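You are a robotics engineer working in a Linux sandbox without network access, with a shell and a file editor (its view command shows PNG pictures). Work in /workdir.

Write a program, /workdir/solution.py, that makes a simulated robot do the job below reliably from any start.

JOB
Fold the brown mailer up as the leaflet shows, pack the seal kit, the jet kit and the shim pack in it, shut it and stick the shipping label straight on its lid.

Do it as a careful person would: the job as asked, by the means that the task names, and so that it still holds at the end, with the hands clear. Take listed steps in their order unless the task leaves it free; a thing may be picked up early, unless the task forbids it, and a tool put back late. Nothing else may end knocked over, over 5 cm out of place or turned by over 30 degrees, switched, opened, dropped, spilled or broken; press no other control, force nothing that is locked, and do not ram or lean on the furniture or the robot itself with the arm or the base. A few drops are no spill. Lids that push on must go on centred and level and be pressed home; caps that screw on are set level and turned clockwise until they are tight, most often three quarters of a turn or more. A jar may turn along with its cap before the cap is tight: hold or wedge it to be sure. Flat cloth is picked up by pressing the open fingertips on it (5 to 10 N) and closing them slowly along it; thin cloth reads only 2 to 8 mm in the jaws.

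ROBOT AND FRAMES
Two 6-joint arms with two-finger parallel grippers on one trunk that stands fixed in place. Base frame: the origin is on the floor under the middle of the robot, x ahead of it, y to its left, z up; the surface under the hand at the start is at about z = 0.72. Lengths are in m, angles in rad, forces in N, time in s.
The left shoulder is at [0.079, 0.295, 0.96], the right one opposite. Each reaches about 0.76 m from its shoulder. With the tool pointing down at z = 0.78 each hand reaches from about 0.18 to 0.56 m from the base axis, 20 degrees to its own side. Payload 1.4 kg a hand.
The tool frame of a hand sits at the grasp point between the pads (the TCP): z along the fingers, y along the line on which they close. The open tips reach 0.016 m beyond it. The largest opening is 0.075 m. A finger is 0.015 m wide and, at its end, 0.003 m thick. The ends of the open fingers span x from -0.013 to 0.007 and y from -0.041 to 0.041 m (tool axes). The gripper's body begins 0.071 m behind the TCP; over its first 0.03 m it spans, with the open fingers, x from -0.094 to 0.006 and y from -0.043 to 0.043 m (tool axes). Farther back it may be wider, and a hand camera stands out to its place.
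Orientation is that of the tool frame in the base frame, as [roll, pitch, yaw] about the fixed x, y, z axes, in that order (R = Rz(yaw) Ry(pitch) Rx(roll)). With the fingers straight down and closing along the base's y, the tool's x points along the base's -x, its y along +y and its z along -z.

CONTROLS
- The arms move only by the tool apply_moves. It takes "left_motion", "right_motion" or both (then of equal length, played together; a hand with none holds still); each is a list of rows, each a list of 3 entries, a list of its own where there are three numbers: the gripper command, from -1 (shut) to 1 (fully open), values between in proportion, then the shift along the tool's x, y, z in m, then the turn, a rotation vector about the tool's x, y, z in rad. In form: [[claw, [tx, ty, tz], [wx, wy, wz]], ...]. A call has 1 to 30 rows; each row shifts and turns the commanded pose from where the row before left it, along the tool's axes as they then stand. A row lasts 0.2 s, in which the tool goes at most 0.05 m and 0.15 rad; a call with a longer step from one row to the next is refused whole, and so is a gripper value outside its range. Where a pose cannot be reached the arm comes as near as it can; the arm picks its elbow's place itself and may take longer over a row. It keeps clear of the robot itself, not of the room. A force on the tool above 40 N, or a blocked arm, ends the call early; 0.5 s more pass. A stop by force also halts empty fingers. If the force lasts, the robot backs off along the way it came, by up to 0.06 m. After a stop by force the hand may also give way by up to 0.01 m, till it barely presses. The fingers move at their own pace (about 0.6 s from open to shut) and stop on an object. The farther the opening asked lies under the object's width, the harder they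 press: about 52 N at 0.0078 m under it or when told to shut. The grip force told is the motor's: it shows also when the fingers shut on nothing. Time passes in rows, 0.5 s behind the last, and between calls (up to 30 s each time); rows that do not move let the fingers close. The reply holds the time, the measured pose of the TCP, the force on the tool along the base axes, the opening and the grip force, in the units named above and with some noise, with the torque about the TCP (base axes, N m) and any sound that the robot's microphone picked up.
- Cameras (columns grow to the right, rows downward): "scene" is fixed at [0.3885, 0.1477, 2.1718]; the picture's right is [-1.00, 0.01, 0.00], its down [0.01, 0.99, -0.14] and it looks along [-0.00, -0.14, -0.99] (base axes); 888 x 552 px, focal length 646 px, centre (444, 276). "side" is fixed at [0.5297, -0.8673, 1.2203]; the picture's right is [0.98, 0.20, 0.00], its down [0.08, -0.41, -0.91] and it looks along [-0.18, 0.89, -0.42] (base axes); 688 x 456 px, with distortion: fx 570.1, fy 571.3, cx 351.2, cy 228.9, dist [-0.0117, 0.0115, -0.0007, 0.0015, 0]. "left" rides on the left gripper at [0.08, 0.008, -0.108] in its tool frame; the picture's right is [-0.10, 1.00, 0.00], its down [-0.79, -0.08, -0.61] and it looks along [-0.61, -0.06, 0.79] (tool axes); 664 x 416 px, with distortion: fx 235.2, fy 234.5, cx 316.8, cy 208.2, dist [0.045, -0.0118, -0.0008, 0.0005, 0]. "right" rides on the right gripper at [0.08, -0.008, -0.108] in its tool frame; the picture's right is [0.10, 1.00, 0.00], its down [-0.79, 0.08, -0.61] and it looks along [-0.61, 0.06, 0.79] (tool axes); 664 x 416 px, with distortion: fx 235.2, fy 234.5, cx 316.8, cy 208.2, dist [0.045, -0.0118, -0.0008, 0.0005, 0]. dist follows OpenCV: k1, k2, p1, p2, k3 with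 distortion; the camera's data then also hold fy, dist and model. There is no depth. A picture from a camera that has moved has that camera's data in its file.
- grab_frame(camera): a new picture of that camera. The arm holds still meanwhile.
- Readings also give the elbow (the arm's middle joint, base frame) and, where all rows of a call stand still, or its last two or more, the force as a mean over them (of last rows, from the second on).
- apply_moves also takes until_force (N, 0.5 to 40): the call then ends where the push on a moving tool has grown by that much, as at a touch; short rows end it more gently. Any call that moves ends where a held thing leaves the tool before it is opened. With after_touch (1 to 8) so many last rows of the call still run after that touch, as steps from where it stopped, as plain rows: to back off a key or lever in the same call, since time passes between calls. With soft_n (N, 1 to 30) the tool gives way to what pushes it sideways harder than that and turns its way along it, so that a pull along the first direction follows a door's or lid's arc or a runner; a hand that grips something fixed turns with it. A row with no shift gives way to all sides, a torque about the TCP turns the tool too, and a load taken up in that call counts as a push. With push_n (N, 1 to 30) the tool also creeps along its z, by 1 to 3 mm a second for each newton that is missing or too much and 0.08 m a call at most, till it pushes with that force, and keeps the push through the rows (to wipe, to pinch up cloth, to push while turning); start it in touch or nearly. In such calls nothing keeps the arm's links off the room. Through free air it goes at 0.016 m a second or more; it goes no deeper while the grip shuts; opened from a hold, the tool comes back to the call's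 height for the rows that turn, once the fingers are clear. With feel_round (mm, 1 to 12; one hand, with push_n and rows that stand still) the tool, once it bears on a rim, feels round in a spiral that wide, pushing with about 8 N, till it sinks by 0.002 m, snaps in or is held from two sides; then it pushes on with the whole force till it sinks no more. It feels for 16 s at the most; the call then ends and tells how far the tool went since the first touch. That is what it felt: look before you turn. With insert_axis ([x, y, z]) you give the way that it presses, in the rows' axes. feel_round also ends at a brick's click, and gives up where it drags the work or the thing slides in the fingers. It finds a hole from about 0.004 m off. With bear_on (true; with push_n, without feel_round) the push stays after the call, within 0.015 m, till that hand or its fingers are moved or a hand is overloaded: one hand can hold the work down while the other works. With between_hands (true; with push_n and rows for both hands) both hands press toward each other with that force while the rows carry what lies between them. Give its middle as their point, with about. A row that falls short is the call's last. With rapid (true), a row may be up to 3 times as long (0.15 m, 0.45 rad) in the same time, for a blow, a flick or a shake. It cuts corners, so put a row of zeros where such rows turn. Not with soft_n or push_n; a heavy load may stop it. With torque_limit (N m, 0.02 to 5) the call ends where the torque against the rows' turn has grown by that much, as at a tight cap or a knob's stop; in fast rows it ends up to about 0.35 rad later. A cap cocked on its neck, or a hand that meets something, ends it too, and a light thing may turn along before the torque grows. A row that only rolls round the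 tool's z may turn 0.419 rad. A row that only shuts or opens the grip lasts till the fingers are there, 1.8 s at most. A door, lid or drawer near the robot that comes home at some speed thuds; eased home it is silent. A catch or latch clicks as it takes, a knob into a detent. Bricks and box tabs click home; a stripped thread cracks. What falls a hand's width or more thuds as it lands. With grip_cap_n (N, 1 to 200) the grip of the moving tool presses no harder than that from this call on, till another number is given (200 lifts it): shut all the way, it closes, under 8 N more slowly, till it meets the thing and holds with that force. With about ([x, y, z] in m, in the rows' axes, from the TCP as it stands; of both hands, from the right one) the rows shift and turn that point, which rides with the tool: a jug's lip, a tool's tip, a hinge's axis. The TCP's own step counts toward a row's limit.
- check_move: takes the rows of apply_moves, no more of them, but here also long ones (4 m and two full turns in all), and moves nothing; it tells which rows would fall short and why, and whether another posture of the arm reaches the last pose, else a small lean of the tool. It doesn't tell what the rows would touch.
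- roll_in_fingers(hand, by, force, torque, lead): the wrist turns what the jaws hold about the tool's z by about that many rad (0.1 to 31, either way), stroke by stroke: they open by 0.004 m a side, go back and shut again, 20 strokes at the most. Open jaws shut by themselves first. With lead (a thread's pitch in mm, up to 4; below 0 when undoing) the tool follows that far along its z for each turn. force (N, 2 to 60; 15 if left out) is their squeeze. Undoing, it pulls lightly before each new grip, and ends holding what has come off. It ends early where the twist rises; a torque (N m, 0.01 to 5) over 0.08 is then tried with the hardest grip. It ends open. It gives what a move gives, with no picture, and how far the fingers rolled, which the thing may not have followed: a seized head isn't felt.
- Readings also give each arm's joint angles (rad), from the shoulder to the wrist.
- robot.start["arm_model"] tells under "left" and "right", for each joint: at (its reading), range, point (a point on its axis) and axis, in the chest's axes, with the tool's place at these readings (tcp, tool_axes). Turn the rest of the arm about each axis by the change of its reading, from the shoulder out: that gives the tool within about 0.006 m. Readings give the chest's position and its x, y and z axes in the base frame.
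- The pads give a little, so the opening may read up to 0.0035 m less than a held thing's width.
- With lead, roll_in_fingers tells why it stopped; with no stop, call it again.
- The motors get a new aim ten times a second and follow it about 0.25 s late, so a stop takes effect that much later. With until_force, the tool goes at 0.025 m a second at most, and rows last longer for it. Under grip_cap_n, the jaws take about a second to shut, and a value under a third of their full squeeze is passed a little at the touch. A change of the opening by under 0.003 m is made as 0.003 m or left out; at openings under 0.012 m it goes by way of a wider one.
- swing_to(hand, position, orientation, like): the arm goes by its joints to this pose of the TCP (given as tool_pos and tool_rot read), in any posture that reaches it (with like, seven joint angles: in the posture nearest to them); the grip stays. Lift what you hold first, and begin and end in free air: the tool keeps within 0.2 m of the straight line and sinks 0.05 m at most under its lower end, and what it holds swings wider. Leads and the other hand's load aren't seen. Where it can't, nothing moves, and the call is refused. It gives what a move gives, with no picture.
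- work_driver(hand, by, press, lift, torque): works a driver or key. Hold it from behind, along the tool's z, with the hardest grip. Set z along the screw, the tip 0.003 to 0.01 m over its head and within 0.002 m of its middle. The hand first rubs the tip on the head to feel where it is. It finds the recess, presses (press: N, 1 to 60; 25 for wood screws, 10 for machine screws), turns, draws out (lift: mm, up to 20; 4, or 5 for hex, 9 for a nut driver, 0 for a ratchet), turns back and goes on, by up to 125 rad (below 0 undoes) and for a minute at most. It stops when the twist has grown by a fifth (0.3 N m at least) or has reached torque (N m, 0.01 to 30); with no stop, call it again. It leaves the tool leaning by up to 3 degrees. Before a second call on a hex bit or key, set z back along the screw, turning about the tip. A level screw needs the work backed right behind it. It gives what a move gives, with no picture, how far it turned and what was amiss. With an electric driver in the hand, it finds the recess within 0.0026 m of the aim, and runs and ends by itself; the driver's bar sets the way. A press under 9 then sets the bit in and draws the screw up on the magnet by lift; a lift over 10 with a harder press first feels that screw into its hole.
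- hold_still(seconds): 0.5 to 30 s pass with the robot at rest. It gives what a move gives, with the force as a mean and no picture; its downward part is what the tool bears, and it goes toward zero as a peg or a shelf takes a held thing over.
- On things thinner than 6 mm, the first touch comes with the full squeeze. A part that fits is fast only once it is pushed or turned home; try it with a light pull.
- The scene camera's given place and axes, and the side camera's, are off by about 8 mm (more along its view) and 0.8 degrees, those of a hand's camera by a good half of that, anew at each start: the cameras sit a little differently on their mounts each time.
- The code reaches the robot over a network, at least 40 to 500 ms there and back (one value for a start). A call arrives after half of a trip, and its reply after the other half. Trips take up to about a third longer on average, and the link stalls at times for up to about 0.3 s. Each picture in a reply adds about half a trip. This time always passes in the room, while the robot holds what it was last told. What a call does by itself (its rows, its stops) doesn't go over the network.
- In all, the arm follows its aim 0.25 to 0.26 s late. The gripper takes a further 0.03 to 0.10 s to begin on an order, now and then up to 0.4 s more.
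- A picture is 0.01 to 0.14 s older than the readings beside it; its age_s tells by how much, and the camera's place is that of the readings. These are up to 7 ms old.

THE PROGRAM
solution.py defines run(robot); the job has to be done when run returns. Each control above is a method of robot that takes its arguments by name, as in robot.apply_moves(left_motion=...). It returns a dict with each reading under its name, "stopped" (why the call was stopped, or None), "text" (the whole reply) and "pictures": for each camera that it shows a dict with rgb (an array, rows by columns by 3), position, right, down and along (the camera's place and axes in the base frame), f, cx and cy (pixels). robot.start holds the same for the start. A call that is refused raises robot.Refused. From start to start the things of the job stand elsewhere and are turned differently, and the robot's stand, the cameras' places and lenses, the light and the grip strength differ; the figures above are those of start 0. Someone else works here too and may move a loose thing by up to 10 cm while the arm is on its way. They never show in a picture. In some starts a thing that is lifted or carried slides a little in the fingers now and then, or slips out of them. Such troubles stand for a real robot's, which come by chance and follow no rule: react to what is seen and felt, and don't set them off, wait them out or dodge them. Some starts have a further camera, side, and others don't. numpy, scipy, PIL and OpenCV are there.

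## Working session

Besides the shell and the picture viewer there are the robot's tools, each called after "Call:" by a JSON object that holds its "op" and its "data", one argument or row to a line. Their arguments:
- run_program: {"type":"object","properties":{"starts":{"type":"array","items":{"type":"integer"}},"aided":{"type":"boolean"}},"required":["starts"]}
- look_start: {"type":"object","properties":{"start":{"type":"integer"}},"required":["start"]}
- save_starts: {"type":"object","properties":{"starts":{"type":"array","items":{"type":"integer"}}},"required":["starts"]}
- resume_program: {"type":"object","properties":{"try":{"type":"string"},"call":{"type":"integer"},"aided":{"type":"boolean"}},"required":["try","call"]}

Start 0 reads:
time_s: 0.0
left_tool_pos: [0.3248, 0.2271, 0.9683]
left_tool_rot: [3.14, 0.007, -3.14]
left_force: [-0.6, -0.7, 0.5]
left_moment: [0.02, -0.02, -0.03]
left_grip_width: 0.075
left_gripper_force: 0.1
left_joint angles: [0.232, 0.166, 0.0, 1.689, 1.279, 1.574, 0.236]
left_elbow: [0.1221, 0.2849, 1.2201]
right_tool_pos: [0.3138, -0.1117, 0.9854]
right_tool_rot: [3.138, -0.005, -3.138]
right_force: [-0.8, -0.1, -0.4]
right_moment: [0.04, 0.03, -0.01]
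right_grip_width: 0.075
right_gripper_force: 0.1
right_joint angles: [0.562, 0.312, 0.0, 1.442, 1.389, 1.564, 0.559]
right_elbow: [0.1462, -0.2459, 1.211]
chest position: [0.0001, 0.0, 0.96]
chest axes: [[1.0, 0.0, 0.0], [0.0, 1.0, 0.0], [0.0, 0.0, 1.0]]
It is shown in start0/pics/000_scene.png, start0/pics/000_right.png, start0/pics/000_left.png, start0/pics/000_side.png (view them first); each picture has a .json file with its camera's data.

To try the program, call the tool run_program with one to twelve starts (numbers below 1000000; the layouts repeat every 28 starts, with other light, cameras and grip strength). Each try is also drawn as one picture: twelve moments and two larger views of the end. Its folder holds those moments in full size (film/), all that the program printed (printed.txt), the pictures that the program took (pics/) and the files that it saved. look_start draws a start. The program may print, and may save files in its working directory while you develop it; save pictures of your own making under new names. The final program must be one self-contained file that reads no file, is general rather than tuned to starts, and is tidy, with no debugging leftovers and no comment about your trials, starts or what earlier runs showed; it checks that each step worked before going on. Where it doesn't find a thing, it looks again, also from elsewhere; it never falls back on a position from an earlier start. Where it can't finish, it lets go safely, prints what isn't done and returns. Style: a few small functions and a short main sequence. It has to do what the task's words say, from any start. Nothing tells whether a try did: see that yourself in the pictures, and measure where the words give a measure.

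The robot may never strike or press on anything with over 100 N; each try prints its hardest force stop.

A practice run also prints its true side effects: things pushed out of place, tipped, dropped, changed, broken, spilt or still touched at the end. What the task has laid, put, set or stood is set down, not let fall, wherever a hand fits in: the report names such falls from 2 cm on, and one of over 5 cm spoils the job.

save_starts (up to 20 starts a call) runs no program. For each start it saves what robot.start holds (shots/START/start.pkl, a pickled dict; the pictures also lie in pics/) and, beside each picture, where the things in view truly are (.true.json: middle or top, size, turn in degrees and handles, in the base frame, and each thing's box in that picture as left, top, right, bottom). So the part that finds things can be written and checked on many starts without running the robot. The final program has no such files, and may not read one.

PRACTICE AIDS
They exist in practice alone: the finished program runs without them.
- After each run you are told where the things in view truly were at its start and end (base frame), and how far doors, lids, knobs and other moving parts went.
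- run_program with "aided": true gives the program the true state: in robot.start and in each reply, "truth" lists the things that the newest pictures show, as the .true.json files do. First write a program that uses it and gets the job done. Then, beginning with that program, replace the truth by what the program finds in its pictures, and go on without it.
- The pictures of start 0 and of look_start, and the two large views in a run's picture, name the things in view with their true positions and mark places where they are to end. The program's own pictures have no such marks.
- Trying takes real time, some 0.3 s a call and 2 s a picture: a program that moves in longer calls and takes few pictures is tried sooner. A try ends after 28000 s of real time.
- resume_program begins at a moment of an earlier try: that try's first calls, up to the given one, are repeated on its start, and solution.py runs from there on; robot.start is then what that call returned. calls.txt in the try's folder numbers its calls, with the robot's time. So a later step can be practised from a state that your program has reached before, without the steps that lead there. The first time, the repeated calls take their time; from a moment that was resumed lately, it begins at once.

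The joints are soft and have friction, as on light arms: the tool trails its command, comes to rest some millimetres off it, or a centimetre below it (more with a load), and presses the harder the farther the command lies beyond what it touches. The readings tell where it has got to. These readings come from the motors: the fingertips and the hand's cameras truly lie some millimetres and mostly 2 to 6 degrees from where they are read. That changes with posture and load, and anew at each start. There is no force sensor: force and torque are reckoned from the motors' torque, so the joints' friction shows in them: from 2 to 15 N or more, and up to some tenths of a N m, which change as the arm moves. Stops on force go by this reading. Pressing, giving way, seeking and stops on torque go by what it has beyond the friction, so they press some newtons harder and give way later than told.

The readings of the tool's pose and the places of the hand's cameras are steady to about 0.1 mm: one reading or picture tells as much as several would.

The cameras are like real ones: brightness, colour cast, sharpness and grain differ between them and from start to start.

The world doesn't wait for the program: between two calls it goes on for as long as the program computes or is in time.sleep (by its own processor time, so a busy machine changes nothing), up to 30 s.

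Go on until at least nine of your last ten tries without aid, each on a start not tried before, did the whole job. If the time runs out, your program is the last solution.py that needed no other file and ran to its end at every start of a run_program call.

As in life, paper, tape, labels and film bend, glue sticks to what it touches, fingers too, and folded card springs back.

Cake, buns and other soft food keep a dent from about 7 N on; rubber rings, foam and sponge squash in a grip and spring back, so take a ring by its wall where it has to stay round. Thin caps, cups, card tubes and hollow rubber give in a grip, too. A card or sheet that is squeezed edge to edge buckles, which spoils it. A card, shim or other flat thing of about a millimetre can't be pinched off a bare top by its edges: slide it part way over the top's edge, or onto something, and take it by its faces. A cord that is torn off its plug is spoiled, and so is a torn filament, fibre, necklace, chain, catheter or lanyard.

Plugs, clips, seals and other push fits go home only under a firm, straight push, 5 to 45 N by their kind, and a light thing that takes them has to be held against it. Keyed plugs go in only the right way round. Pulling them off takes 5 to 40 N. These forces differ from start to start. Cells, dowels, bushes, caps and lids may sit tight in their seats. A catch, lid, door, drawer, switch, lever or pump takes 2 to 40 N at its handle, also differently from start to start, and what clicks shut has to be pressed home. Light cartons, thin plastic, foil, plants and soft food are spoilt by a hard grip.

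```bash
cd /workdir; ls -laR . | head -50; cat start0/pics/*.json; nproc; free -g; python3 -c "import cv2, scipy, numpy; print(cv2.__version__, scipy.__version__, numpy.__version__)"
```

```text
.:
total 16
drwxr-xr-x  4 agent agent 4096 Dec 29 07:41 .
drwxr-xr-x 22 root  root  4096 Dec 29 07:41 ..
drwxr-xr-x  2 agent agent 4096 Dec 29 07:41 pics
drwxr-xr-x  3 agent agent 4096 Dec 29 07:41 start0

./pics:
total 8
drwxr-xr-x 2 agent agent 4096 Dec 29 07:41 .
drwxr-xr-x 4 agent agent 4096 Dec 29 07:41 ..

./start0:
total 12
drwxr-xr-x 3 agent agent 4096 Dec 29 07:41 .
drwxr-xr-x 4 agent agent 4096 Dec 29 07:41 ..
drwxr-xr-x 2 agent agent 4096 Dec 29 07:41 pics

./start0/pics:
total 1944
drwxr-xr-x 2 agent agent   4096 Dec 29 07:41 .
drwxr-xr-x 3 agent agent   4096 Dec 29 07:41 ..
-rw-r--r-- 1 agent agent    277 Jan  1  1970 000_left.json
-rw-r--r-- 1 agent agent 425006 Jan  1  1970 000_left.png
-rw-r--r-- 1 agent agent    276 Jan  1  1970 000_right.json
-rw-r--r-- 1 agent agent 353705 Jan  1  1970 000_right.png
-rw-r--r-- 1 agent agent    196 Jan  1  1970 000_scene.json
-rw-r--r-- 1 agent agent 659907 Jan  1  1970 000_scene.png
-rw-r--r-- 1 agent agent    277 Jan  1  1970 000_side.json
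-rw-r--r-- 1 agent agent 519183 Jan  1  1970 000_side.png
{"position": [0.2437, 0.2351, 1.0748], "right": [0.0949, 0.9955, 0.0045], "down": [0.7821, -0.0773, 0.6183], "along": [0.6159, -0.0552, -0.7859], "f": 235.2, "cx": 316.8, "cy": 208.2, "fy": 234.5, "dist": [0.045, -0.0118, -0.0008, 0.0005, 0], "model": "radial", "age_s": 0.083}{"position": [0.234, -0.1208, 1.0932], "right": [-0.1011, 0.9949, 0.0065], "down": [0.7892, 0.0762, 0.6095], "along": [0.6058, 0.0667, -0.7929], "f": 235.2, "cx": 316.8, "cy": 208.2, "fy": 234.5, "dist": [0.045, -0.0118, -0.0008, 0.0005, 0], "model": "radial", "age_s": 0.099}{"position": [0.3885, 0.1477, 2.1718], "right": [-0.9999, 0.0101, 0.0], "down": [0.01, 0.9907, -0.1357], "along": [-0.0014, -0.1357, -0.9907], "f": 646.3, "cx": 444.0, "cy": 276.0, "age_s": 0.082}{"position": [0.5297, -0.8673, 1.2203], "right": [0.9805, 0.1964, 0.0], "down": [0.0822, -0.4101, -0.9083], "along": [-0.1784, 0.8906, -0.4183], "f": 570.1, "cx": 351.2, "cy": 228.9, "fy": 571.3, "dist": [-0.0117, 0.0115, -0.0007, 0.0015, 0], "model": "radial", "age_s": 0.098}2
               total        used        free      shared  buff/cache   available
Mem:               3           0           3           0           0           3
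Swap:              0           0           0
4.12.0 1.16.1 2.3.5
```

View /workdir/start0/pics/000_scene.png

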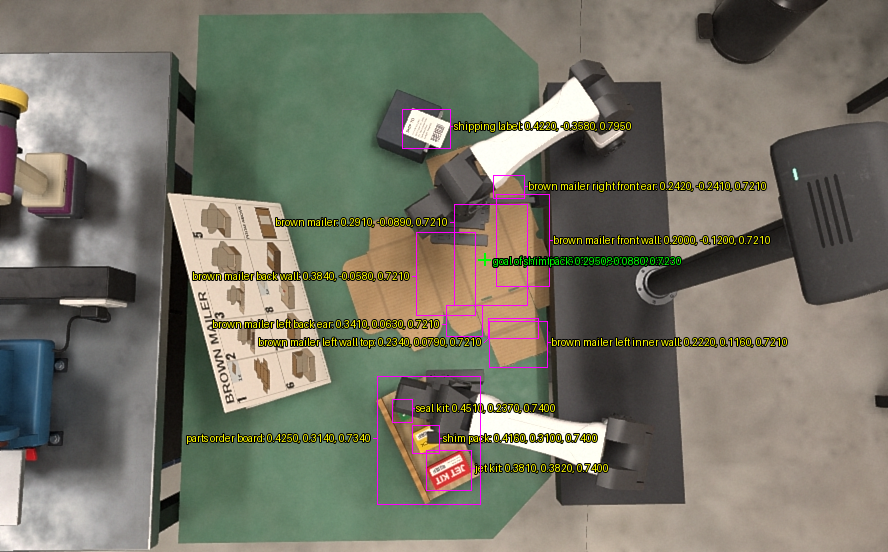

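View /workdir/start0/pics/000_right.png

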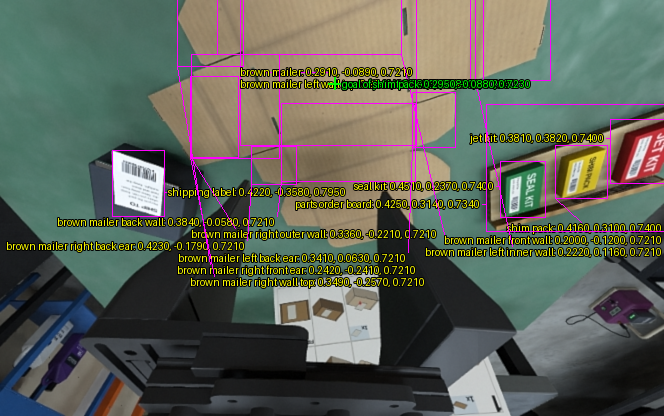

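View /workdir/start0/pics/000_left.png

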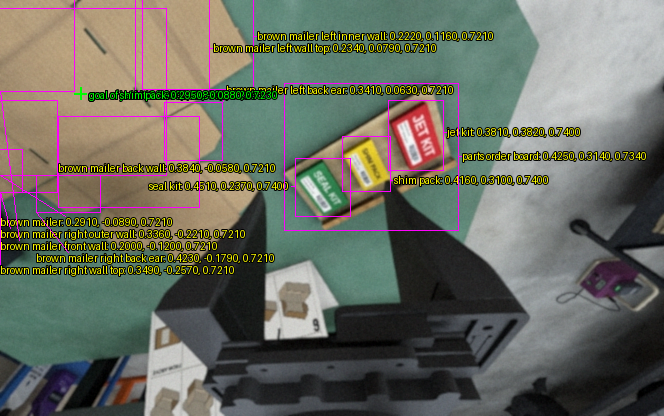

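View /workdir/start0/pics/000_side.png

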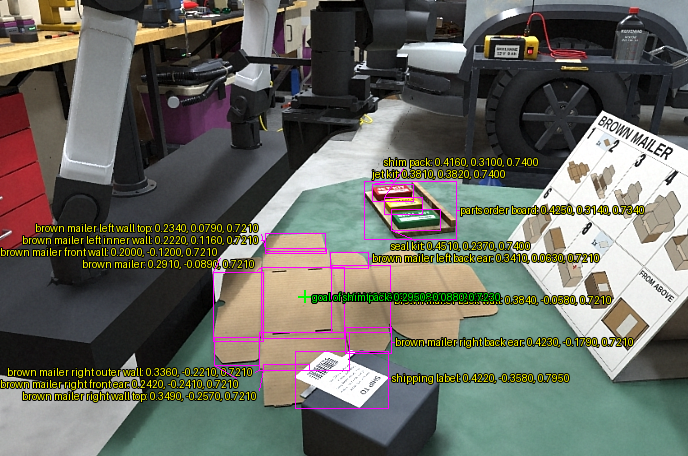

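Call:
{"op": "save_starts", "data": {
  "starts": [0,1,2,3,4,5,6,7,8,9,10,11,12,13,14,15,16,17,18,19]
}}

```text
shots/0: start.pkl, pics/000_scene.true.json, pics/000_right.true.json, pics/000_left.true.json, pics/000_side.true.json
shots/1: start.pkl, pics/000_scene.true.json, pics/000_right.true.json, pics/000_left.true.json, pics/000_side.true.json
shots/2: start.pkl, pics/000_scene.true.json, pics/000_right.true.json, pics/000_left.true.json, pics/000_side.true.json
shots/3: start.pkl, pics/000_scene.true.json, pics/000_right.true.json, pics/000_left.true.json, pics/000_side.true.json
shots/4: start.pkl, pics/000_scene.true.json, pics/000_right.true.json, pics/000_left.true.json, pics/000_side.true.json
shots/5: start.pkl, pics/000_scene.true.json, pics/000_right.true.json, pics/000_left.true.json, pics/000_side.true.json
shots/6: start.pkl, pics/000_scene.true.json, pics/000_right.true.json, pics/000_left.true.json, pics/000_side.true.json
shots/7: start.pkl, pics/000_scene.true.json, pics/000_right.true.json, pics/000_left.true.json, pics/000_side.true.json
shots/8: start.pkl, pics/000_scene.true.json, pics/000_right.true.json, pics/000_left.true.json, pics/000_side.true.json
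shots/9: start.pkl, pics/000_scene.true.json, pics/000_right.true.json, pics/000_left.true.json, pics/000_side.true.json
shots/10: start.pkl, pics/000_scene.true.json, pics/000_right.true.json, pics/000_left.true.json, pics/000_side.true.json
shots/11: start.pkl, pics/000_scene.true.json, pics/000_right.true.json, pics/000_left.true.json, pics/000_side.true.json
shots/12: start.pkl, pics/000_scene.true.json, pics/000_right.true.json, pics/000_left.true.json, pics/000_side.true.json
shots/13: start.pkl, pics/000_scene.true.json, pics/000_right.true.json, pics/000_left.true.json, pics/000_side.true.json
shots/14: start.pkl, pics/000_scene.true.json, pics/000_right.true.json, pics/000_left.true.json, pics/000_side.true.json
shots/15: start.pkl, pics/000_scene.true.json, pics/000_right.true.json, pics/000_left.true.json, pics/000_side.true.json
shots/16: start.pkl, pics/000_scene.true.json, pics/000_right.true.json, pics/000_left.true.json, pics/000_side.true.json
shots/17: start.pkl, pics/000_scene.true.json, pics/000_right.true.json, pics/000_left.true.json, pics/000_side.true.json
shots/18: start.pkl, pics/000_scene.true.json, pics/000_right.true.json, pics/000_left.true.json, pics/000_side.true.json
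shots/19: start.pkl, pics/000_scene.true.json, pics/000_right.true.json, pics/000_left.true.json, pics/000_side.true.json
```

Call:
{"op": "save_starts", "data": {
  "starts": [20,21,22,23,24,25,26,27]
}}

```text
shots/20: start.pkl, pics/000_scene.true.json, pics/000_right.true.json, pics/000_left.true.json, pics/000_side.true.json
shots/21: start.pkl, pics/000_scene.true.json, pics/000_right.true.json, pics/000_left.true.json, pics/000_side.true.json
shots/22: start.pkl, pics/000_scene.true.json, pics/000_right.true.json, pics/000_left.true.json, pics/000_side.true.json
shots/23: start.pkl, pics/000_scene.true.json, pics/000_right.true.json, pics/000_left.true.json, pics/000_side.true.json
shots/24: start.pkl, pics/000_scene.true.json, pics/000_right.true.json, pics/000_left.true.json, pics/000_side.true.json
shots/25: start.pkl, pics/000_scene.true.json, pics/000_right.true.json, pics/000_left.true.json, pics/000_side.true.json
shots/26: start.pkl, pics/000_scene.true.json, pics/000_right.true.json, pics/000_left.true.json, pics/000_side.true.json
shots/27: start.pkl, pics/000_scene.true.json, pics/000_right.true.json, pics/000_left.true.json, pics/000_side.true.json
```

```bash
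cd /workdir; ls shots/0 shots/0/pics; cat shots/0/pics/000_scene.true.json; echo; python3 -c "
import pickle
d=pickle.load(open('shots/0/start.pkl','rb'))
for k,v in d.items():
    if k=='pictures':
        for c,p in v.items(): print(c,{a:(b if a!='rgb' else b.shape) for a,b in p.items()})
    else: print(k,':',v)
"
```

```text
shots/0:
pics
start.pkl

shots/0/pics:
000_left.json
000_left.png
000_left.true.json
000_right.json
000_right.png
000_right.true.json
000_scene.json
000_scene.png
000_scene.true.json
000_side.json
000_side.png
000_side.true.json
{"time_s": 0.0, "things": [{"name": "brown mailer", "centre": [0.291, -0.089, 0.721], "size": [0.206, 0.123, 0.003], "yaw": -71.0, "tilt": 0, "foot_top_z": [0.72, 0.723], "box": [454, 204, 527, 305]}, {"name": "seal kit", "centre": [0.451, 0.237, 0.74], "size": [0.09, 0.052, 0.016], "yaw": 26.0, "tilt": 0, "foot_top_z": [0.732, 0.748], "box": [392, 399, 412, 422]}, {"name": "brown mailer inside", "top": [0.295, -0.088, 0.723], "size": [0.162, 0.096], "yaw": -71.0}, {"name": "jet kit", "centre": [0.381, 0.382, 0.74], "size": [0.085, 0.05, 0.016], "yaw": 26.0, "tilt": 0, "foot_top_z": [0.732, 0.748], "box": [426, 450, 471, 490]}, {"name": "shim pack", "centre": [0.416, 0.31, 0.74], "size": [0.075, 0.045, 0.016], "yaw": 26.0, "tilt": 0, "foot_top_z": [0.732, 0.748], "box": [412, 425, 439, 453]}, {"name": "shipping label", "centre": [0.422, -0.358, 0.795], "size": [0.06, 0.09, 0.0], "yaw": -113.0, "tilt": 0, "foot_top_z": [0.794, 0.796], "box": [402, 109, 450, 148]}, {"name": "parts order board", "centre": [0.425, 0.314, 0.734], "size": [0.24, 0.13, 0.028], "yaw": -64.0, "tilt": 0, "foot_top_z": [0.72, 0.748], "box": [377, 376, 480, 504]}, {"name": "brown mailer back wall", "centre": [0.384, -0.058, 0.721], "moves": "turns",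 "axis": [0.32, -0.95, 0.0], "pivot": [0.35, -0.069, 0.721], "now": -0.0, "shut_open": [90.0, 0.0], "box": [416, 232, 475, 315]}, {"name": "brown mailer right outer wall", "centre": [0.336, -0.221, 0.721], "moves": "turns", "axis": [-0.95, -0.32, 0.0], "pivot": [0.325, -0.187, 0.721], "now": 0.0, "shut_open": [90.0, 0.0]}, {"name": "brown mailer front wall", "centre": [0.2, -0.12, 0.721], "moves": "turns", "axis": [-0.32, 0.95, 0.0], "pivot": [0.233, -0.109, 0.721], "now": 0.0, "shut_open": [90.0, 0.0], "box": [496, 194, 549, 286]}, {"name": "brown mailer left inner wall", "centre": [0.222, 0.116, 0.721], "handles": [[0.213, 0.142, 0.721]], "moves": "turns", "axis": [0.95, 0.32, 0.0], "pivot": [0.233, 0.083, 0.721], "now": 0.0, "shut_open": [90.0, 0.0], "box": [489, 321, 547, 367]}, {"name": "brown mailer right back ear", "centre": [0.423, -0.179, 0.721], "handles": [[0.426, -0.201, 0.721]], "moves": "turns", "axis": [-0.95, -0.32, 0.0], "pivot": [0.416, -0.152, 0.721], "now": 0.0, "shut_open": [90.0, 0.0]}, {"name": "brown mailer left back ear", "centre": [0.341, 0.063, 0.721], "handles": [[0.33, 0.082, 0.721]], "moves": "turns", "axis": [0.95, 0.32, 0.0], "pivot": [0.352, 0.037, 0.721], "now": 0.0, "shut_open": [90.0, 0.0], "box": [446, 305, 482, 336]}, {"name": "brown mailer right front ear", "centre": [0.242, -0.241, 0.721], "handles": [[0.252, -0.26, 0.721]], "moves": "turns", "axis": [-0.95, -0.32, 0.0], "pivot": [0.231, -0.215, 0.721], "now": -0.0, "shut_open": [90.0, 0.0], "box": [493, 175, 524, 198]}, {"name": "brown mailer right wall top", "centre": [0.349, -0.257, 0.721], "moves": "turns", "axis": [-0.95, -0.32, 0.0], "pivot": [0.347, -0.254, 0.721], "now": 0.0, "shut_open": [90.0, 0.0]}, {"name": "brown mailer left wall top", "centre": [0.234, 0.079, 0.721],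 "moves": "turns", "axis": [0.95, 0.32, 0.0], "pivot": [0.236, 0.076, 0.721], "now": 0.0, "shut_open": [90.0, 0.0], "box": [488, 318, 538, 338]}]}
stopped : None
text : time_s: 0.0
left_tool_pos: [0.3248, 0.2271, 0.9683]
left_tool_rot: [3.14, 0.007, -3.14]
left_force: [-0.6, -0.7, 0.5]
left_moment: [0.02, -0.02, -0.03]
left_grip_width: 0.075
left_gripper_force: 0.1
left_joint angles: [0.232, 0.166, 0.0, 1.689, 1.279, 1.574, 0.236]
left_elbow: [0.1221, 0.2849, 1.2201]
right_tool_pos: [0.3138, -0.1117, 0.9854]
right_tool_rot: [3.138, -0.005, -3.138]
right_force: [-0.8, -0.1, -0.4]
right_moment: [0.04, 0.03, -0.01]
right_grip_width: 0.075
right_gripper_force: 0.1
right_joint angles: [0.562, 0.312, 0.0, 1.442, 1.389, 1.564, 0.559]
right_elbow: [0.1462, -0.2459, 1.211]
chest position: [0.0001, 0.0, 0.96]
chest axes: [[1.0, 0.0, 0.0], [0.0, 1.0, 0.0], [0.0, 0.0, 1.0]]
time_s : 0.0
left_tool_pos : [0.3248, 0.2271, 0.9683]
left_tool_rot : [3.14, 0.007, -3.14]
left_force : [-0.6, -0.7, 0.5]
left_moment : [0.02, -0.02, -0.03]
left_grip_width : 0.075
left_gripper_force : 0.1
left_joint angles : [0.232, 0.166, 0.0, 1.689, 1.279, 1.574, 0.236]
left_elbow : [0.1221, 0.2849, 1.2201]
right_tool_pos : [0.3138, -0.1117, 0.9854]
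right_tool_rot : [3.138, -0.005, -3.138]
right_force : [-0.8, -0.1, -0.4]
right_moment : [0.04, 0.03, -0.01]
right_grip_width : 0.075
right_gripper_force : 0.1
right_joint angles : [0.562, 0.312, 0.0, 1.442, 1.389, 1.564, 0.559]
right_elbow : [0.1462, -0.2459, 1.211]
chest position : [0.0001, 0.0, 0.96]
chest axes : [[1.0, 0.0, 0.0], [0.0, 1.0, 0.0], [0.0, 0.0, 1.0]]
scene {'position': array([0.3885, 0.1477, 2.1718]), 'right': array([-0.9999,  0.0101,  0.    ]), 'down': array([ 0.01  ,  0.9907, -0.1357]), 'along': array([-0.0014, -0.1357, -0.9907]), 'f': 646.3, 'cx': 444.0, 'cy': 276.0, 'age_s': 0.082, 'rgb': (552, 888, 3)}
right {'position': array([ 0.234 , -0.1208,  1.0932]), 'right': array([-0.1011,  0.9949,  0.0065]), 'down': array([0.7892, 0.0762, 0.6095]), 'along': array([ 0.6058,  0.0667, -0.7929]), 'f': 235.2, 'cx': 316.8, 'cy': 208.2, 'fy': 234.5, 'dist': array([ 0.045 , -0.0118, -0.0008,  0.0005,  0.    ]), 'model': 'radial', 'age_s': 0.099, 'rgb': (416, 664, 3)}
left {'position': array([0.2437, 0.2351, 1.0748]), 'right': array([0.0949, 0.9955, 0.0045]), 'down': array([ 0.7821, -0.0773,  0.6183]), 'along': array([ 0.6159, -0.0552, -0.7859]), 'f': 235.2, 'cx': 316.8, 'cy': 208.2, 'fy': 234.5, 'dist': array([ 0.045 , -0.0118, -0.0008,  0.0005,  0.    ]), 'model': 'radial', 'age_s': 0.083, 'rgb': (416, 664, 3)}
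side {'position': array([ 0.5297, -0.8673,  1.2203]), 'right': array([0.9805, 0.1964, 0.    ]), 'down': array([ 0.0822, -0.4101, -0.9083]), 'along': array([-0.1784,  0.8906, -0.4183]), 'f': 570.1, 'cx': 351.2, 'cy': 228.9, 'fy': 571.3, 'dist': array([-0.0117,  0.0115, -0.0007,  0.0015,  0.    ]), 'model': 'radial', 'age_s': 0.098, 'rgb': (456, 688, 3)}
arm_model : {'left': {'at': [0.23283, 0.16633, 0.0, 1.68948, 1.27933, 1.57411, 0.23527], 'range': [[-2.58309, 3.01942], [-1.53589, 2.05949], [0.0, 0.0], [0.03491, 3.05433], [-1.53589, 1.53589], [0.03491, 3.10669], [-2.05949, 2.05949]], 'point': [[0.06, 0.3, -0.0409], [0.0795, 0.2954, 0.0], [0.0795, 0.2954, 0.0], [0.122, 0.2853, 0.2604], [0.3672, 0.2271, 0.2491], [0.4061, 0.2179, 0.1753], [0.3679, 0.2271, 0.1398]], 'axis': [[0.0, 0.0, -1.0], [0.2308, 0.973, 0.0], [0.0, 0.0, 0.0], [0.2308, 0.973, 0.0], [0.2308, 0.973, 0.0], [0.973, -0.2308, 0.0065], [-0.0071, -0.0017, 1.0]], 'slides': [False, False, False, False, False, False, False], 'tcp': [0.3248, 0.2272, 0.0084], 'tool_axes': [[-1.0, -0.0023, -0.0071], [-0.0023, 1.0, 0.0017], [0.0071, 0.0017, -1.0]]}, 'right': {'at': [0.56165, 0.31224, 0.0, 1.44217, 1.38946, 1.56469, 0.55798], 'range': [[-2.58309, 3.01942], [-1.53589, 2.05949], [0.0, 0.0], [0.03491, 3.05433], [-1.53589, 1.53589], [0.03491, 3.10669], [-2.05949, 2.05949]], 'point': [[0.06, -0.3, -0.0409], [0.0769, -0.2893, 0.0], [0.0769, -0.2893, 0.0], [0.1456, -0.2461, 0.2512], [0.3587, -0.112, 0.2655], [0.392, -0.0911, 0.1914], [0.3584, -0.112, 0.1562]], 'axis': [[0.0, 0.0, 1.0], [-0.5326, 0.8464, 0.0], [0.0, 0.0, 0.0], [-0.5326, 0.8464, 0.0], [-0.5326, 0.8464, 0.0], [-0.8464, -0.5326, 0.0022], [-0.0052, 0.004, -1.0]], 'slides': [False, False, False, False, False, False, False], 'tcp': [0.3137, -0.1116, 0.0254], 'tool_axes':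 [[-1.0, -0.0036, 0.0051], [-0.0036, 1.0, 0.004], [-0.0052, 0.004, -1.0]]}}
```

View /workdir/shots/0/pics/000_scene.png

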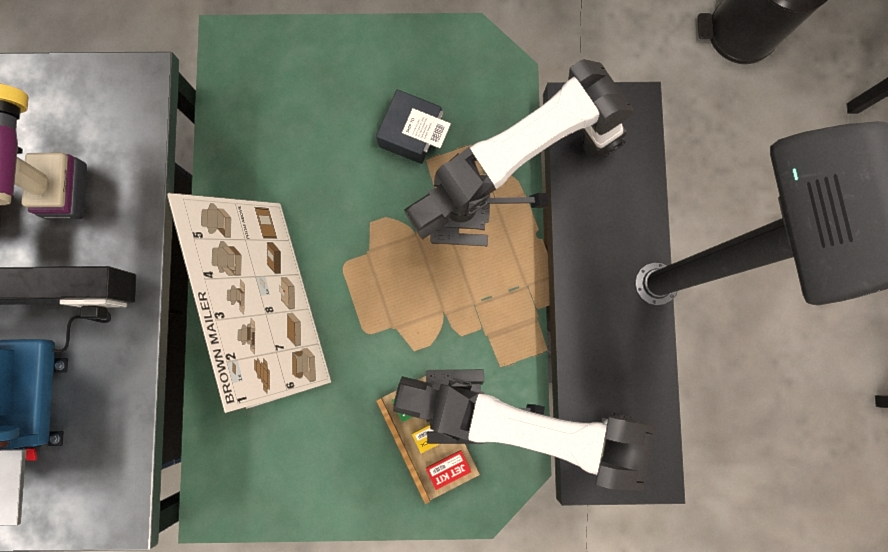

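```bash
cd /workdir; mkdir -p tmp; cat > tmp/mont.py <<'E'
import cv2, numpy as np, json, glob
for part in range(2):
    ims=[]
    for s in range(part*14,part*14+14):
        im=cv2.imread(f'shots/{s}/pics/000_scene.png')
        print(s, im.shape)
        im=cv2.resize(im,(444,276),interpolation=cv2.INTER_AREA)
        cv2.putText(im,str(s),(5,20),0,0.7,(0,255,255),2)
        ims.append(im)
    while len(ims)%4: ims.append(ims[0]*0)
    cv2.imwrite(f'tmp/m{part}.png',np.vstack([np.hstack(ims[i:i+4]) for i in range(0,len(ims),4)]))
E
python3 tmp/mont.py >/dev/null; python3 - <<'E'
import json,glob,pickle
for s in range(28):
    T={}
    for f in glob.glob(f'/workdir/shots/{s}/pics/*.true.json'):
        for t in json.load(open(f))['things']: T[t['name']]=t
    d=pickle.load(open(f'/workdir/shots/{s}/start.pkl','rb'))
    def f(n):
        t=T.get(n)
        return '-' if t is None else f"{t.get('centre')} {t['size']} {t['yaw']}"
    print(s,list(d['pictures']),'M',f('brown mailer'),'L',f('shipping label'),'B',f('parts order board'))
    print('     ',f('seal kit'),f('jet kit'),f('shim pack'), [n for n in T if not n.startswith('brown mailer') and n not in('seal kit','jet kit','shim pack','shipping label','parts order board')])
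E
```

```text
0 ['scene', 'right', 'left', 'side'] M [0.291, -0.089, 0.721] [0.206, 0.123, 0.003] -71.0 L [0.422, -0.358, 0.795] [0.06, 0.09, 0.0] -113.0 B [0.425, 0.314, 0.734] [0.24, 0.13, 0.028] -64.0
      [0.451, 0.237, 0.74] [0.09, 0.052, 0.016] 26.0 [0.381, 0.382, 0.74] [0.085, 0.05, 0.016] 26.0 [0.416, 0.31, 0.74] [0.075, 0.045, 0.016] 26.0 []
1 ['scene', 'right', 'left', 'side'] M [0.358, 0.066, 0.721] [0.206, 0.123, 0.003] -83.0 L [0.553, -0.318, 0.795] [0.06, 0.09, 0.0] -59.0 B -
      [0.661, 0.403, 0.74] [0.09, 0.052, 0.016] 82.0 [0.502, 0.425, 0.74] [0.085, 0.05, 0.016] 82.0 [0.582, 0.414, 0.74] [0.075, 0.045, 0.016] 82.0 []
2 ['scene', 'right', 'left', 'side'] M [0.417, -0.135, 0.721] [0.206, 0.123, 0.003] -58.0 L [0.53, -0.442, 0.795] [0.06, 0.09, 0.0] -83.0 B -
      [0.543, 0.308, 0.74] [0.09, 0.052, 0.016] -117.0 [0.685, 0.235, 0.74] [0.085, 0.05, 0.016] -117.0 [0.614, 0.272, 0.74] [0.075, 0.045, 0.016] -117.0 []
3 ['scene', 'right', 'left', 'side'] M [0.275, -0.105, 0.721] [0.206, 0.123, 0.003] -89.0 L [0.471, -0.33, 0.795] [0.06, 0.09, 0.0] -95.0 B [0.372, 0.314, 0.734] [0.24, 0.13, 0.028] 88.0
      [0.385, 0.393, 0.74] [0.09, 0.052, 0.016] 178.0 [0.379, 0.233, 0.74] [0.085, 0.05, 0.016] 178.0 [0.382, 0.313, 0.74] [0.075, 0.045, 0.016] 178.0 []
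4 ['scene', 'right', 'left', 'side'] M [0.396, -0.194, 0.721] [0.206, 0.123, 0.003] -73.0 L [0.556, -0.417, 0.795] [0.06, 0.09, 0.0] -73.0 B -
      [0.586, 0.313, 0.74] [0.09, 0.052, 0.016] -169.0 [0.618, 0.156, 0.74] [0.085, 0.05, 0.016] -169.0 [0.602, 0.235, 0.74] [0.075, 0.045, 0.016] -169.0 []
5 ['scene', 'right', 'left', 'side'] M [0.316, 0.015, 0.721] [0.206, 0.123, 0.003] -119.0 L [0.434, -0.404, 0.795] [0.06, 0.09, 0.0] -83.0 B -
      [0.464, 0.433, 0.74] [0.09, 0.052, 0.016] -145.0 [0.556, 0.302, 0.74] [0.085, 0.05, 0.016] -145.0 [0.51, 0.368, 0.74] [0.075, 0.045, 0.016] -145.0 []
6 ['scene', 'right', 'left', 'side'] M [0.364, -0.076, 0.721] [0.206, 0.123, 0.003] -72.0 L [0.505, -0.31, 0.795] [0.06, 0.09, 0.0] -103.0 B -
      [0.432, 0.356, 0.74] [0.09, 0.052, 0.016] -56.0 [0.566, 0.445, 0.74] [0.085, 0.05, 0.016] -56.0 [0.499, 0.401, 0.74] [0.075, 0.045, 0.016] -56.0 []
7 ['scene', 'right', 'left', 'side'] M [0.37, 0.054, 0.721] [0.206, 0.123, 0.003] -71.0 L [0.517, -0.283, 0.795] [0.06, 0.09, 0.0] -112.0 B -
      [0.654, 0.45, 0.74] [0.09, 0.052, 0.016] 119.0 [0.513, 0.373, 0.74] [0.085, 0.05, 0.016] 119.0 [0.584, 0.411, 0.74] [0.075, 0.045, 0.016] 119.0 ['label feeder']
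8 ['scene', 'right', 'left', 'side'] M [0.299, -0.051, 0.721] [0.206, 0.123, 0.003] -68.0 L [0.458, -0.409, 0.795] [0.06, 0.09, 0.0] -65.0 B -
      [0.547, 0.222, 0.74] [0.09, 0.052, 0.016] 38.0 [0.449, 0.348, 0.74] [0.085, 0.05, 0.016] 38.0 [0.498, 0.285, 0.74] [0.075, 0.045, 0.016] 38.0 []
9 ['scene', 'right', 'left', 'side'] M [0.342, -0.149, 0.721] [0.206, 0.123, 0.003] -90.0 L [0.432, -0.39, 0.795] [0.06, 0.09, 0.0] -120.0 B -
      [0.459, 0.145, 0.74] [0.09, 0.052, 0.016] 15.0 [0.418, 0.3, 0.74] [0.085, 0.05, 0.016] 15.0 [0.438, 0.223, 0.74] [0.075, 0.045, 0.016] 15.0 []
10 ['scene', 'right', 'left', 'side'] M [0.291, 0.001, 0.721] [0.206, 0.123, 0.003] -63.0 L [0.515, -0.383, 0.795] [0.06, 0.09, 0.0] -96.0 B [0.446, 0.335, 0.734] [0.24, 0.13, 0.028] 16.0
      [0.526, 0.347, 0.74] [0.09, 0.052, 0.016] 106.0 [0.372, 0.303, 0.74] [0.085, 0.05, 0.016] 106.0 [0.449, 0.325, 0.74] [0.075, 0.045, 0.016] 106.0 []
11 ['scene', 'right', 'left', 'side'] M [0.416, -0.117, 0.721] [0.206, 0.123, 0.003] -88.0 L [0.577, -0.361, 0.795] [0.06, 0.09, 0.0] -72.0 B -
      [0.472, 0.39, 0.74] [0.09, 0.052, 0.016] -99.0 [0.63, 0.364, 0.74] [0.085, 0.05, 0.016] -99.0 [0.551, 0.377, 0.74] [0.075, 0.045, 0.016] -99.0 []
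12 ['scene', 'right', 'left', 'side'] M [0.47, -0.155, 0.721] [0.206, 0.123, 0.003] -124.0 L [0.614, -0.497, 0.795] [0.06, 0.09, 0.0] -56.0 B -
      [0.481, 0.185, 0.74] [0.09, 0.052, 0.016] -72.0 [0.633, 0.236, 0.74] [0.085, 0.05, 0.016] -72.0 [0.557, 0.21, 0.74] [0.075, 0.045, 0.016] -72.0 []
13 ['scene', 'right', 'left', 'side'] M [0.332, 0.057, 0.721] [0.206, 0.123, 0.003] -73.0 L [0.431, -0.324, 0.795] [0.06, 0.09, 0.0] -87.0 B [0.46, 0.379, 0.734] [0.24, 0.13, 0.028] 4.0
      [0.541, 0.374, 0.74] [0.09, 0.052, 0.016] 94.0 [0.381, 0.364, 0.74] [0.085, 0.05, 0.016] 94.0 [0.461, 0.369, 0.74] [0.075, 0.045, 0.016] 94.0 []
14 ['scene', 'right', 'left', 'side'] M [0.429, -0.155, 0.721] [0.206, 0.123, 0.003] -93.0 L [0.54, -0.449, 0.795] [0.06, 0.09, 0.0] -112.0 B -
      [0.581, 0.268, 0.74] [0.09, 0.052, 0.016] -161.0 [0.633, 0.117, 0.74] [0.085, 0.05, 0.016] -161.0 [0.607, 0.192, 0.74] [0.075, 0.045, 0.016] -161.0 []
15 ['scene', 'right', 'left', 'side'] M [0.35, -0.041, 0.721] [0.206, 0.123, 0.003] -70.0 L [0.509, -0.305, 0.795] [0.06, 0.09, 0.0] -96.0 B [0.459, 0.357, 0.734] [0.24, 0.13, 0.028] -51.0
      [0.502, 0.289, 0.74] [0.09, 0.052, 0.016] 39.0 [0.401, 0.413, 0.74] [0.085, 0.05, 0.016] 39.0 [0.451, 0.351, 0.74] [0.075, 0.045, 0.016] 39.0 []
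16 ['scene', 'right', 'left', 'side'] M [0.309, -0.207, 0.721] [0.206, 0.123, 0.003] -84.0 L [0.429, -0.409, 0.795] [0.06, 0.09, 0.0] -115.0 B [0.377, 0.15, 0.734] [0.24, 0.13, 0.028] -23.0
      [0.447, 0.11, 0.74] [0.09, 0.052, 0.016] 67.0 [0.299, 0.172, 0.74] [0.085, 0.05, 0.016] 67.0 [0.373, 0.141, 0.74] [0.075, 0.045, 0.016] 67.0 []
17 ['scene', 'right', 'left', 'side'] M [0.256, -0.08, 0.721] [0.206, 0.123, 0.003] -77.0 L [0.366, -0.351, 0.795] [0.06, 0.09, 0.0] -120.0 B [0.502, 0.265, 0.734] [0.24, 0.13, 0.028] -78.0
      [0.509, 0.185, 0.74] [0.09, 0.052, 0.016] 12.0 [0.475, 0.341, 0.74] [0.085, 0.05, 0.016] 12.0 [0.492, 0.263, 0.74] [0.075, 0.045, 0.016] 12.0 []
18 ['scene', 'right', 'left', 'side'] M [0.414, -0.129, 0.721] [0.206, 0.123, 0.003] -58.0 L [0.57, -0.438, 0.795] [0.06, 0.09, 0.0] -74.0 B [0.521, 0.243, 0.734] [0.24, 0.13, 0.028] 5.0
      [0.602, 0.241, 0.74] [0.09, 0.052, 0.016] 95.0 [0.442, 0.226, 0.74] [0.085, 0.05, 0.016] 95.0 [0.522, 0.234, 0.74] [0.075, 0.045, 0.016] 95.0 []
19 ['scene', 'right', 'left', 'side'] M [0.245, -0.17, 0.721] [0.206, 0.123, 0.003] -88.0 L [0.47, -0.406, 0.795] [0.06, 0.09, 0.0] -66.0 B -
      [0.55, 0.237, 0.74] [0.09, 0.052, 0.016] 67.0 [0.403, 0.3, 0.74] [0.085, 0.05, 0.016] 67.0 [0.476, 0.268, 0.74] [0.075, 0.045, 0.016] 67.0 []
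20 ['scene', 'right', 'left', 'side'] M [0.307, -0.126, 0.721] [0.206, 0.123, 0.003] -91.0 L [0.499, -0.444, 0.795] [0.06, 0.09, 0.0] -72.0 B -
      [0.515, 0.381, 0.74] [0.09, 0.052, 0.016] 171.0 [0.489, 0.224, 0.74] [0.085, 0.05, 0.016] 171.0 [0.502, 0.303, 0.74] [0.075, 0.045, 0.016] 171.0 []
21 ['scene', 'right', 'left', 'side'] M [0.302, 0.011, 0.721] [0.206, 0.123, 0.003] -113.0 L [0.51, -0.35, 0.795] [0.06, 0.09, 0.0] -92.0 B -
      [0.436, 0.337, 0.74] [0.09, 0.052, 0.016] -85.0 [0.595, 0.35, 0.74] [0.085, 0.05, 0.016] -85.0 [0.516, 0.343, 0.74] [0.075, 0.045, 0.016] -85.0 []
22 ['scene', 'right', 'left', 'side'] M [0.37, -0.215, 0.721] [0.206, 0.123, 0.003] -84.0 L [0.511, -0.47, 0.795] [0.06, 0.09, 0.0] -79.0 B -
      [0.532, 0.178, 0.74] [0.09, 0.052, 0.016] -76.0 [0.687, 0.218, 0.74] [0.085, 0.05, 0.016] -76.0 [0.61, 0.198, 0.74] [0.075, 0.045, 0.016] -76.0 []
23 ['scene', 'right', 'left', 'side'] M [0.308, -0.122, 0.721] [0.206, 0.123, 0.003] -122.0 L [0.407, -0.502, 0.795] [0.06, 0.09, 0.0] -70.0 B -
      [0.404, 0.297, 0.74] [0.09, 0.052, 0.016] -140.0 [0.508, 0.175, 0.74] [0.085, 0.05, 0.016] -140.0 [0.456, 0.236, 0.74] [0.075, 0.045, 0.016] -140.0 []
24 ['scene', 'right', 'left', 'side'] M [0.377, -0.019, 0.721] [0.206, 0.123, 0.003] -99.0 L [0.529, -0.328, 0.795] [0.06, 0.09, 0.0] -68.0 B [0.512, 0.398, 0.734] [0.24, 0.13, 0.028] 172.0
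      [0.435, 0.419, 0.74] [0.09, 0.052, 0.016] -98.0 [0.593, 0.397, 0.74] [0.085, 0.05, 0.016] -98.0 [0.514, 0.408, 0.74] [0.075, 0.045, 0.016] -98.0 ['label feeder']
25 ['scene', 'right', 'left', 'side'] M [0.3, 0.018, 0.721] [0.206, 0.123, 0.003] -87.0 L [0.469, -0.25, 0.795] [0.06, 0.09, 0.0] -76.0 B -
      [0.405, 0.431, 0.74] [0.09, 0.052, 0.016] -115.0 [0.551, 0.365, 0.74] [0.085, 0.05, 0.016] -115.0 [0.478, 0.398, 0.74] [0.075, 0.045, 0.016] -115.0 []
26 ['scene', 'right', 'left', 'side'] M [0.27, -0.157, 0.721] [0.206, 0.123, 0.003] -80.0 L [0.478, -0.471, 0.795] [0.06, 0.09, 0.0] -68.0 B -
      [0.546, 0.216, 0.74] [0.09, 0.052, 0.016] 40.0 [0.443, 0.338, 0.74] [0.085, 0.05, 0.016] 40.0 [0.495, 0.277, 0.74] [0.075, 0.045, 0.016] 40.0 []
27 ['scene', 'right', 'left', 'side'] M [0.365, -0.113, 0.721] [0.206, 0.123, 0.003] -78.0 L [0.481, -0.431, 0.795] [0.06, 0.09, 0.0] -102.0 B -
      [0.462, 0.288, 0.74] [0.09, 0.052, 0.016] -139.0 [0.567, 0.167, 0.74] [0.085, 0.05, 0.016] -139.0 [0.515, 0.228, 0.74] [0.075, 0.045, 0.016] -139.0 []
```

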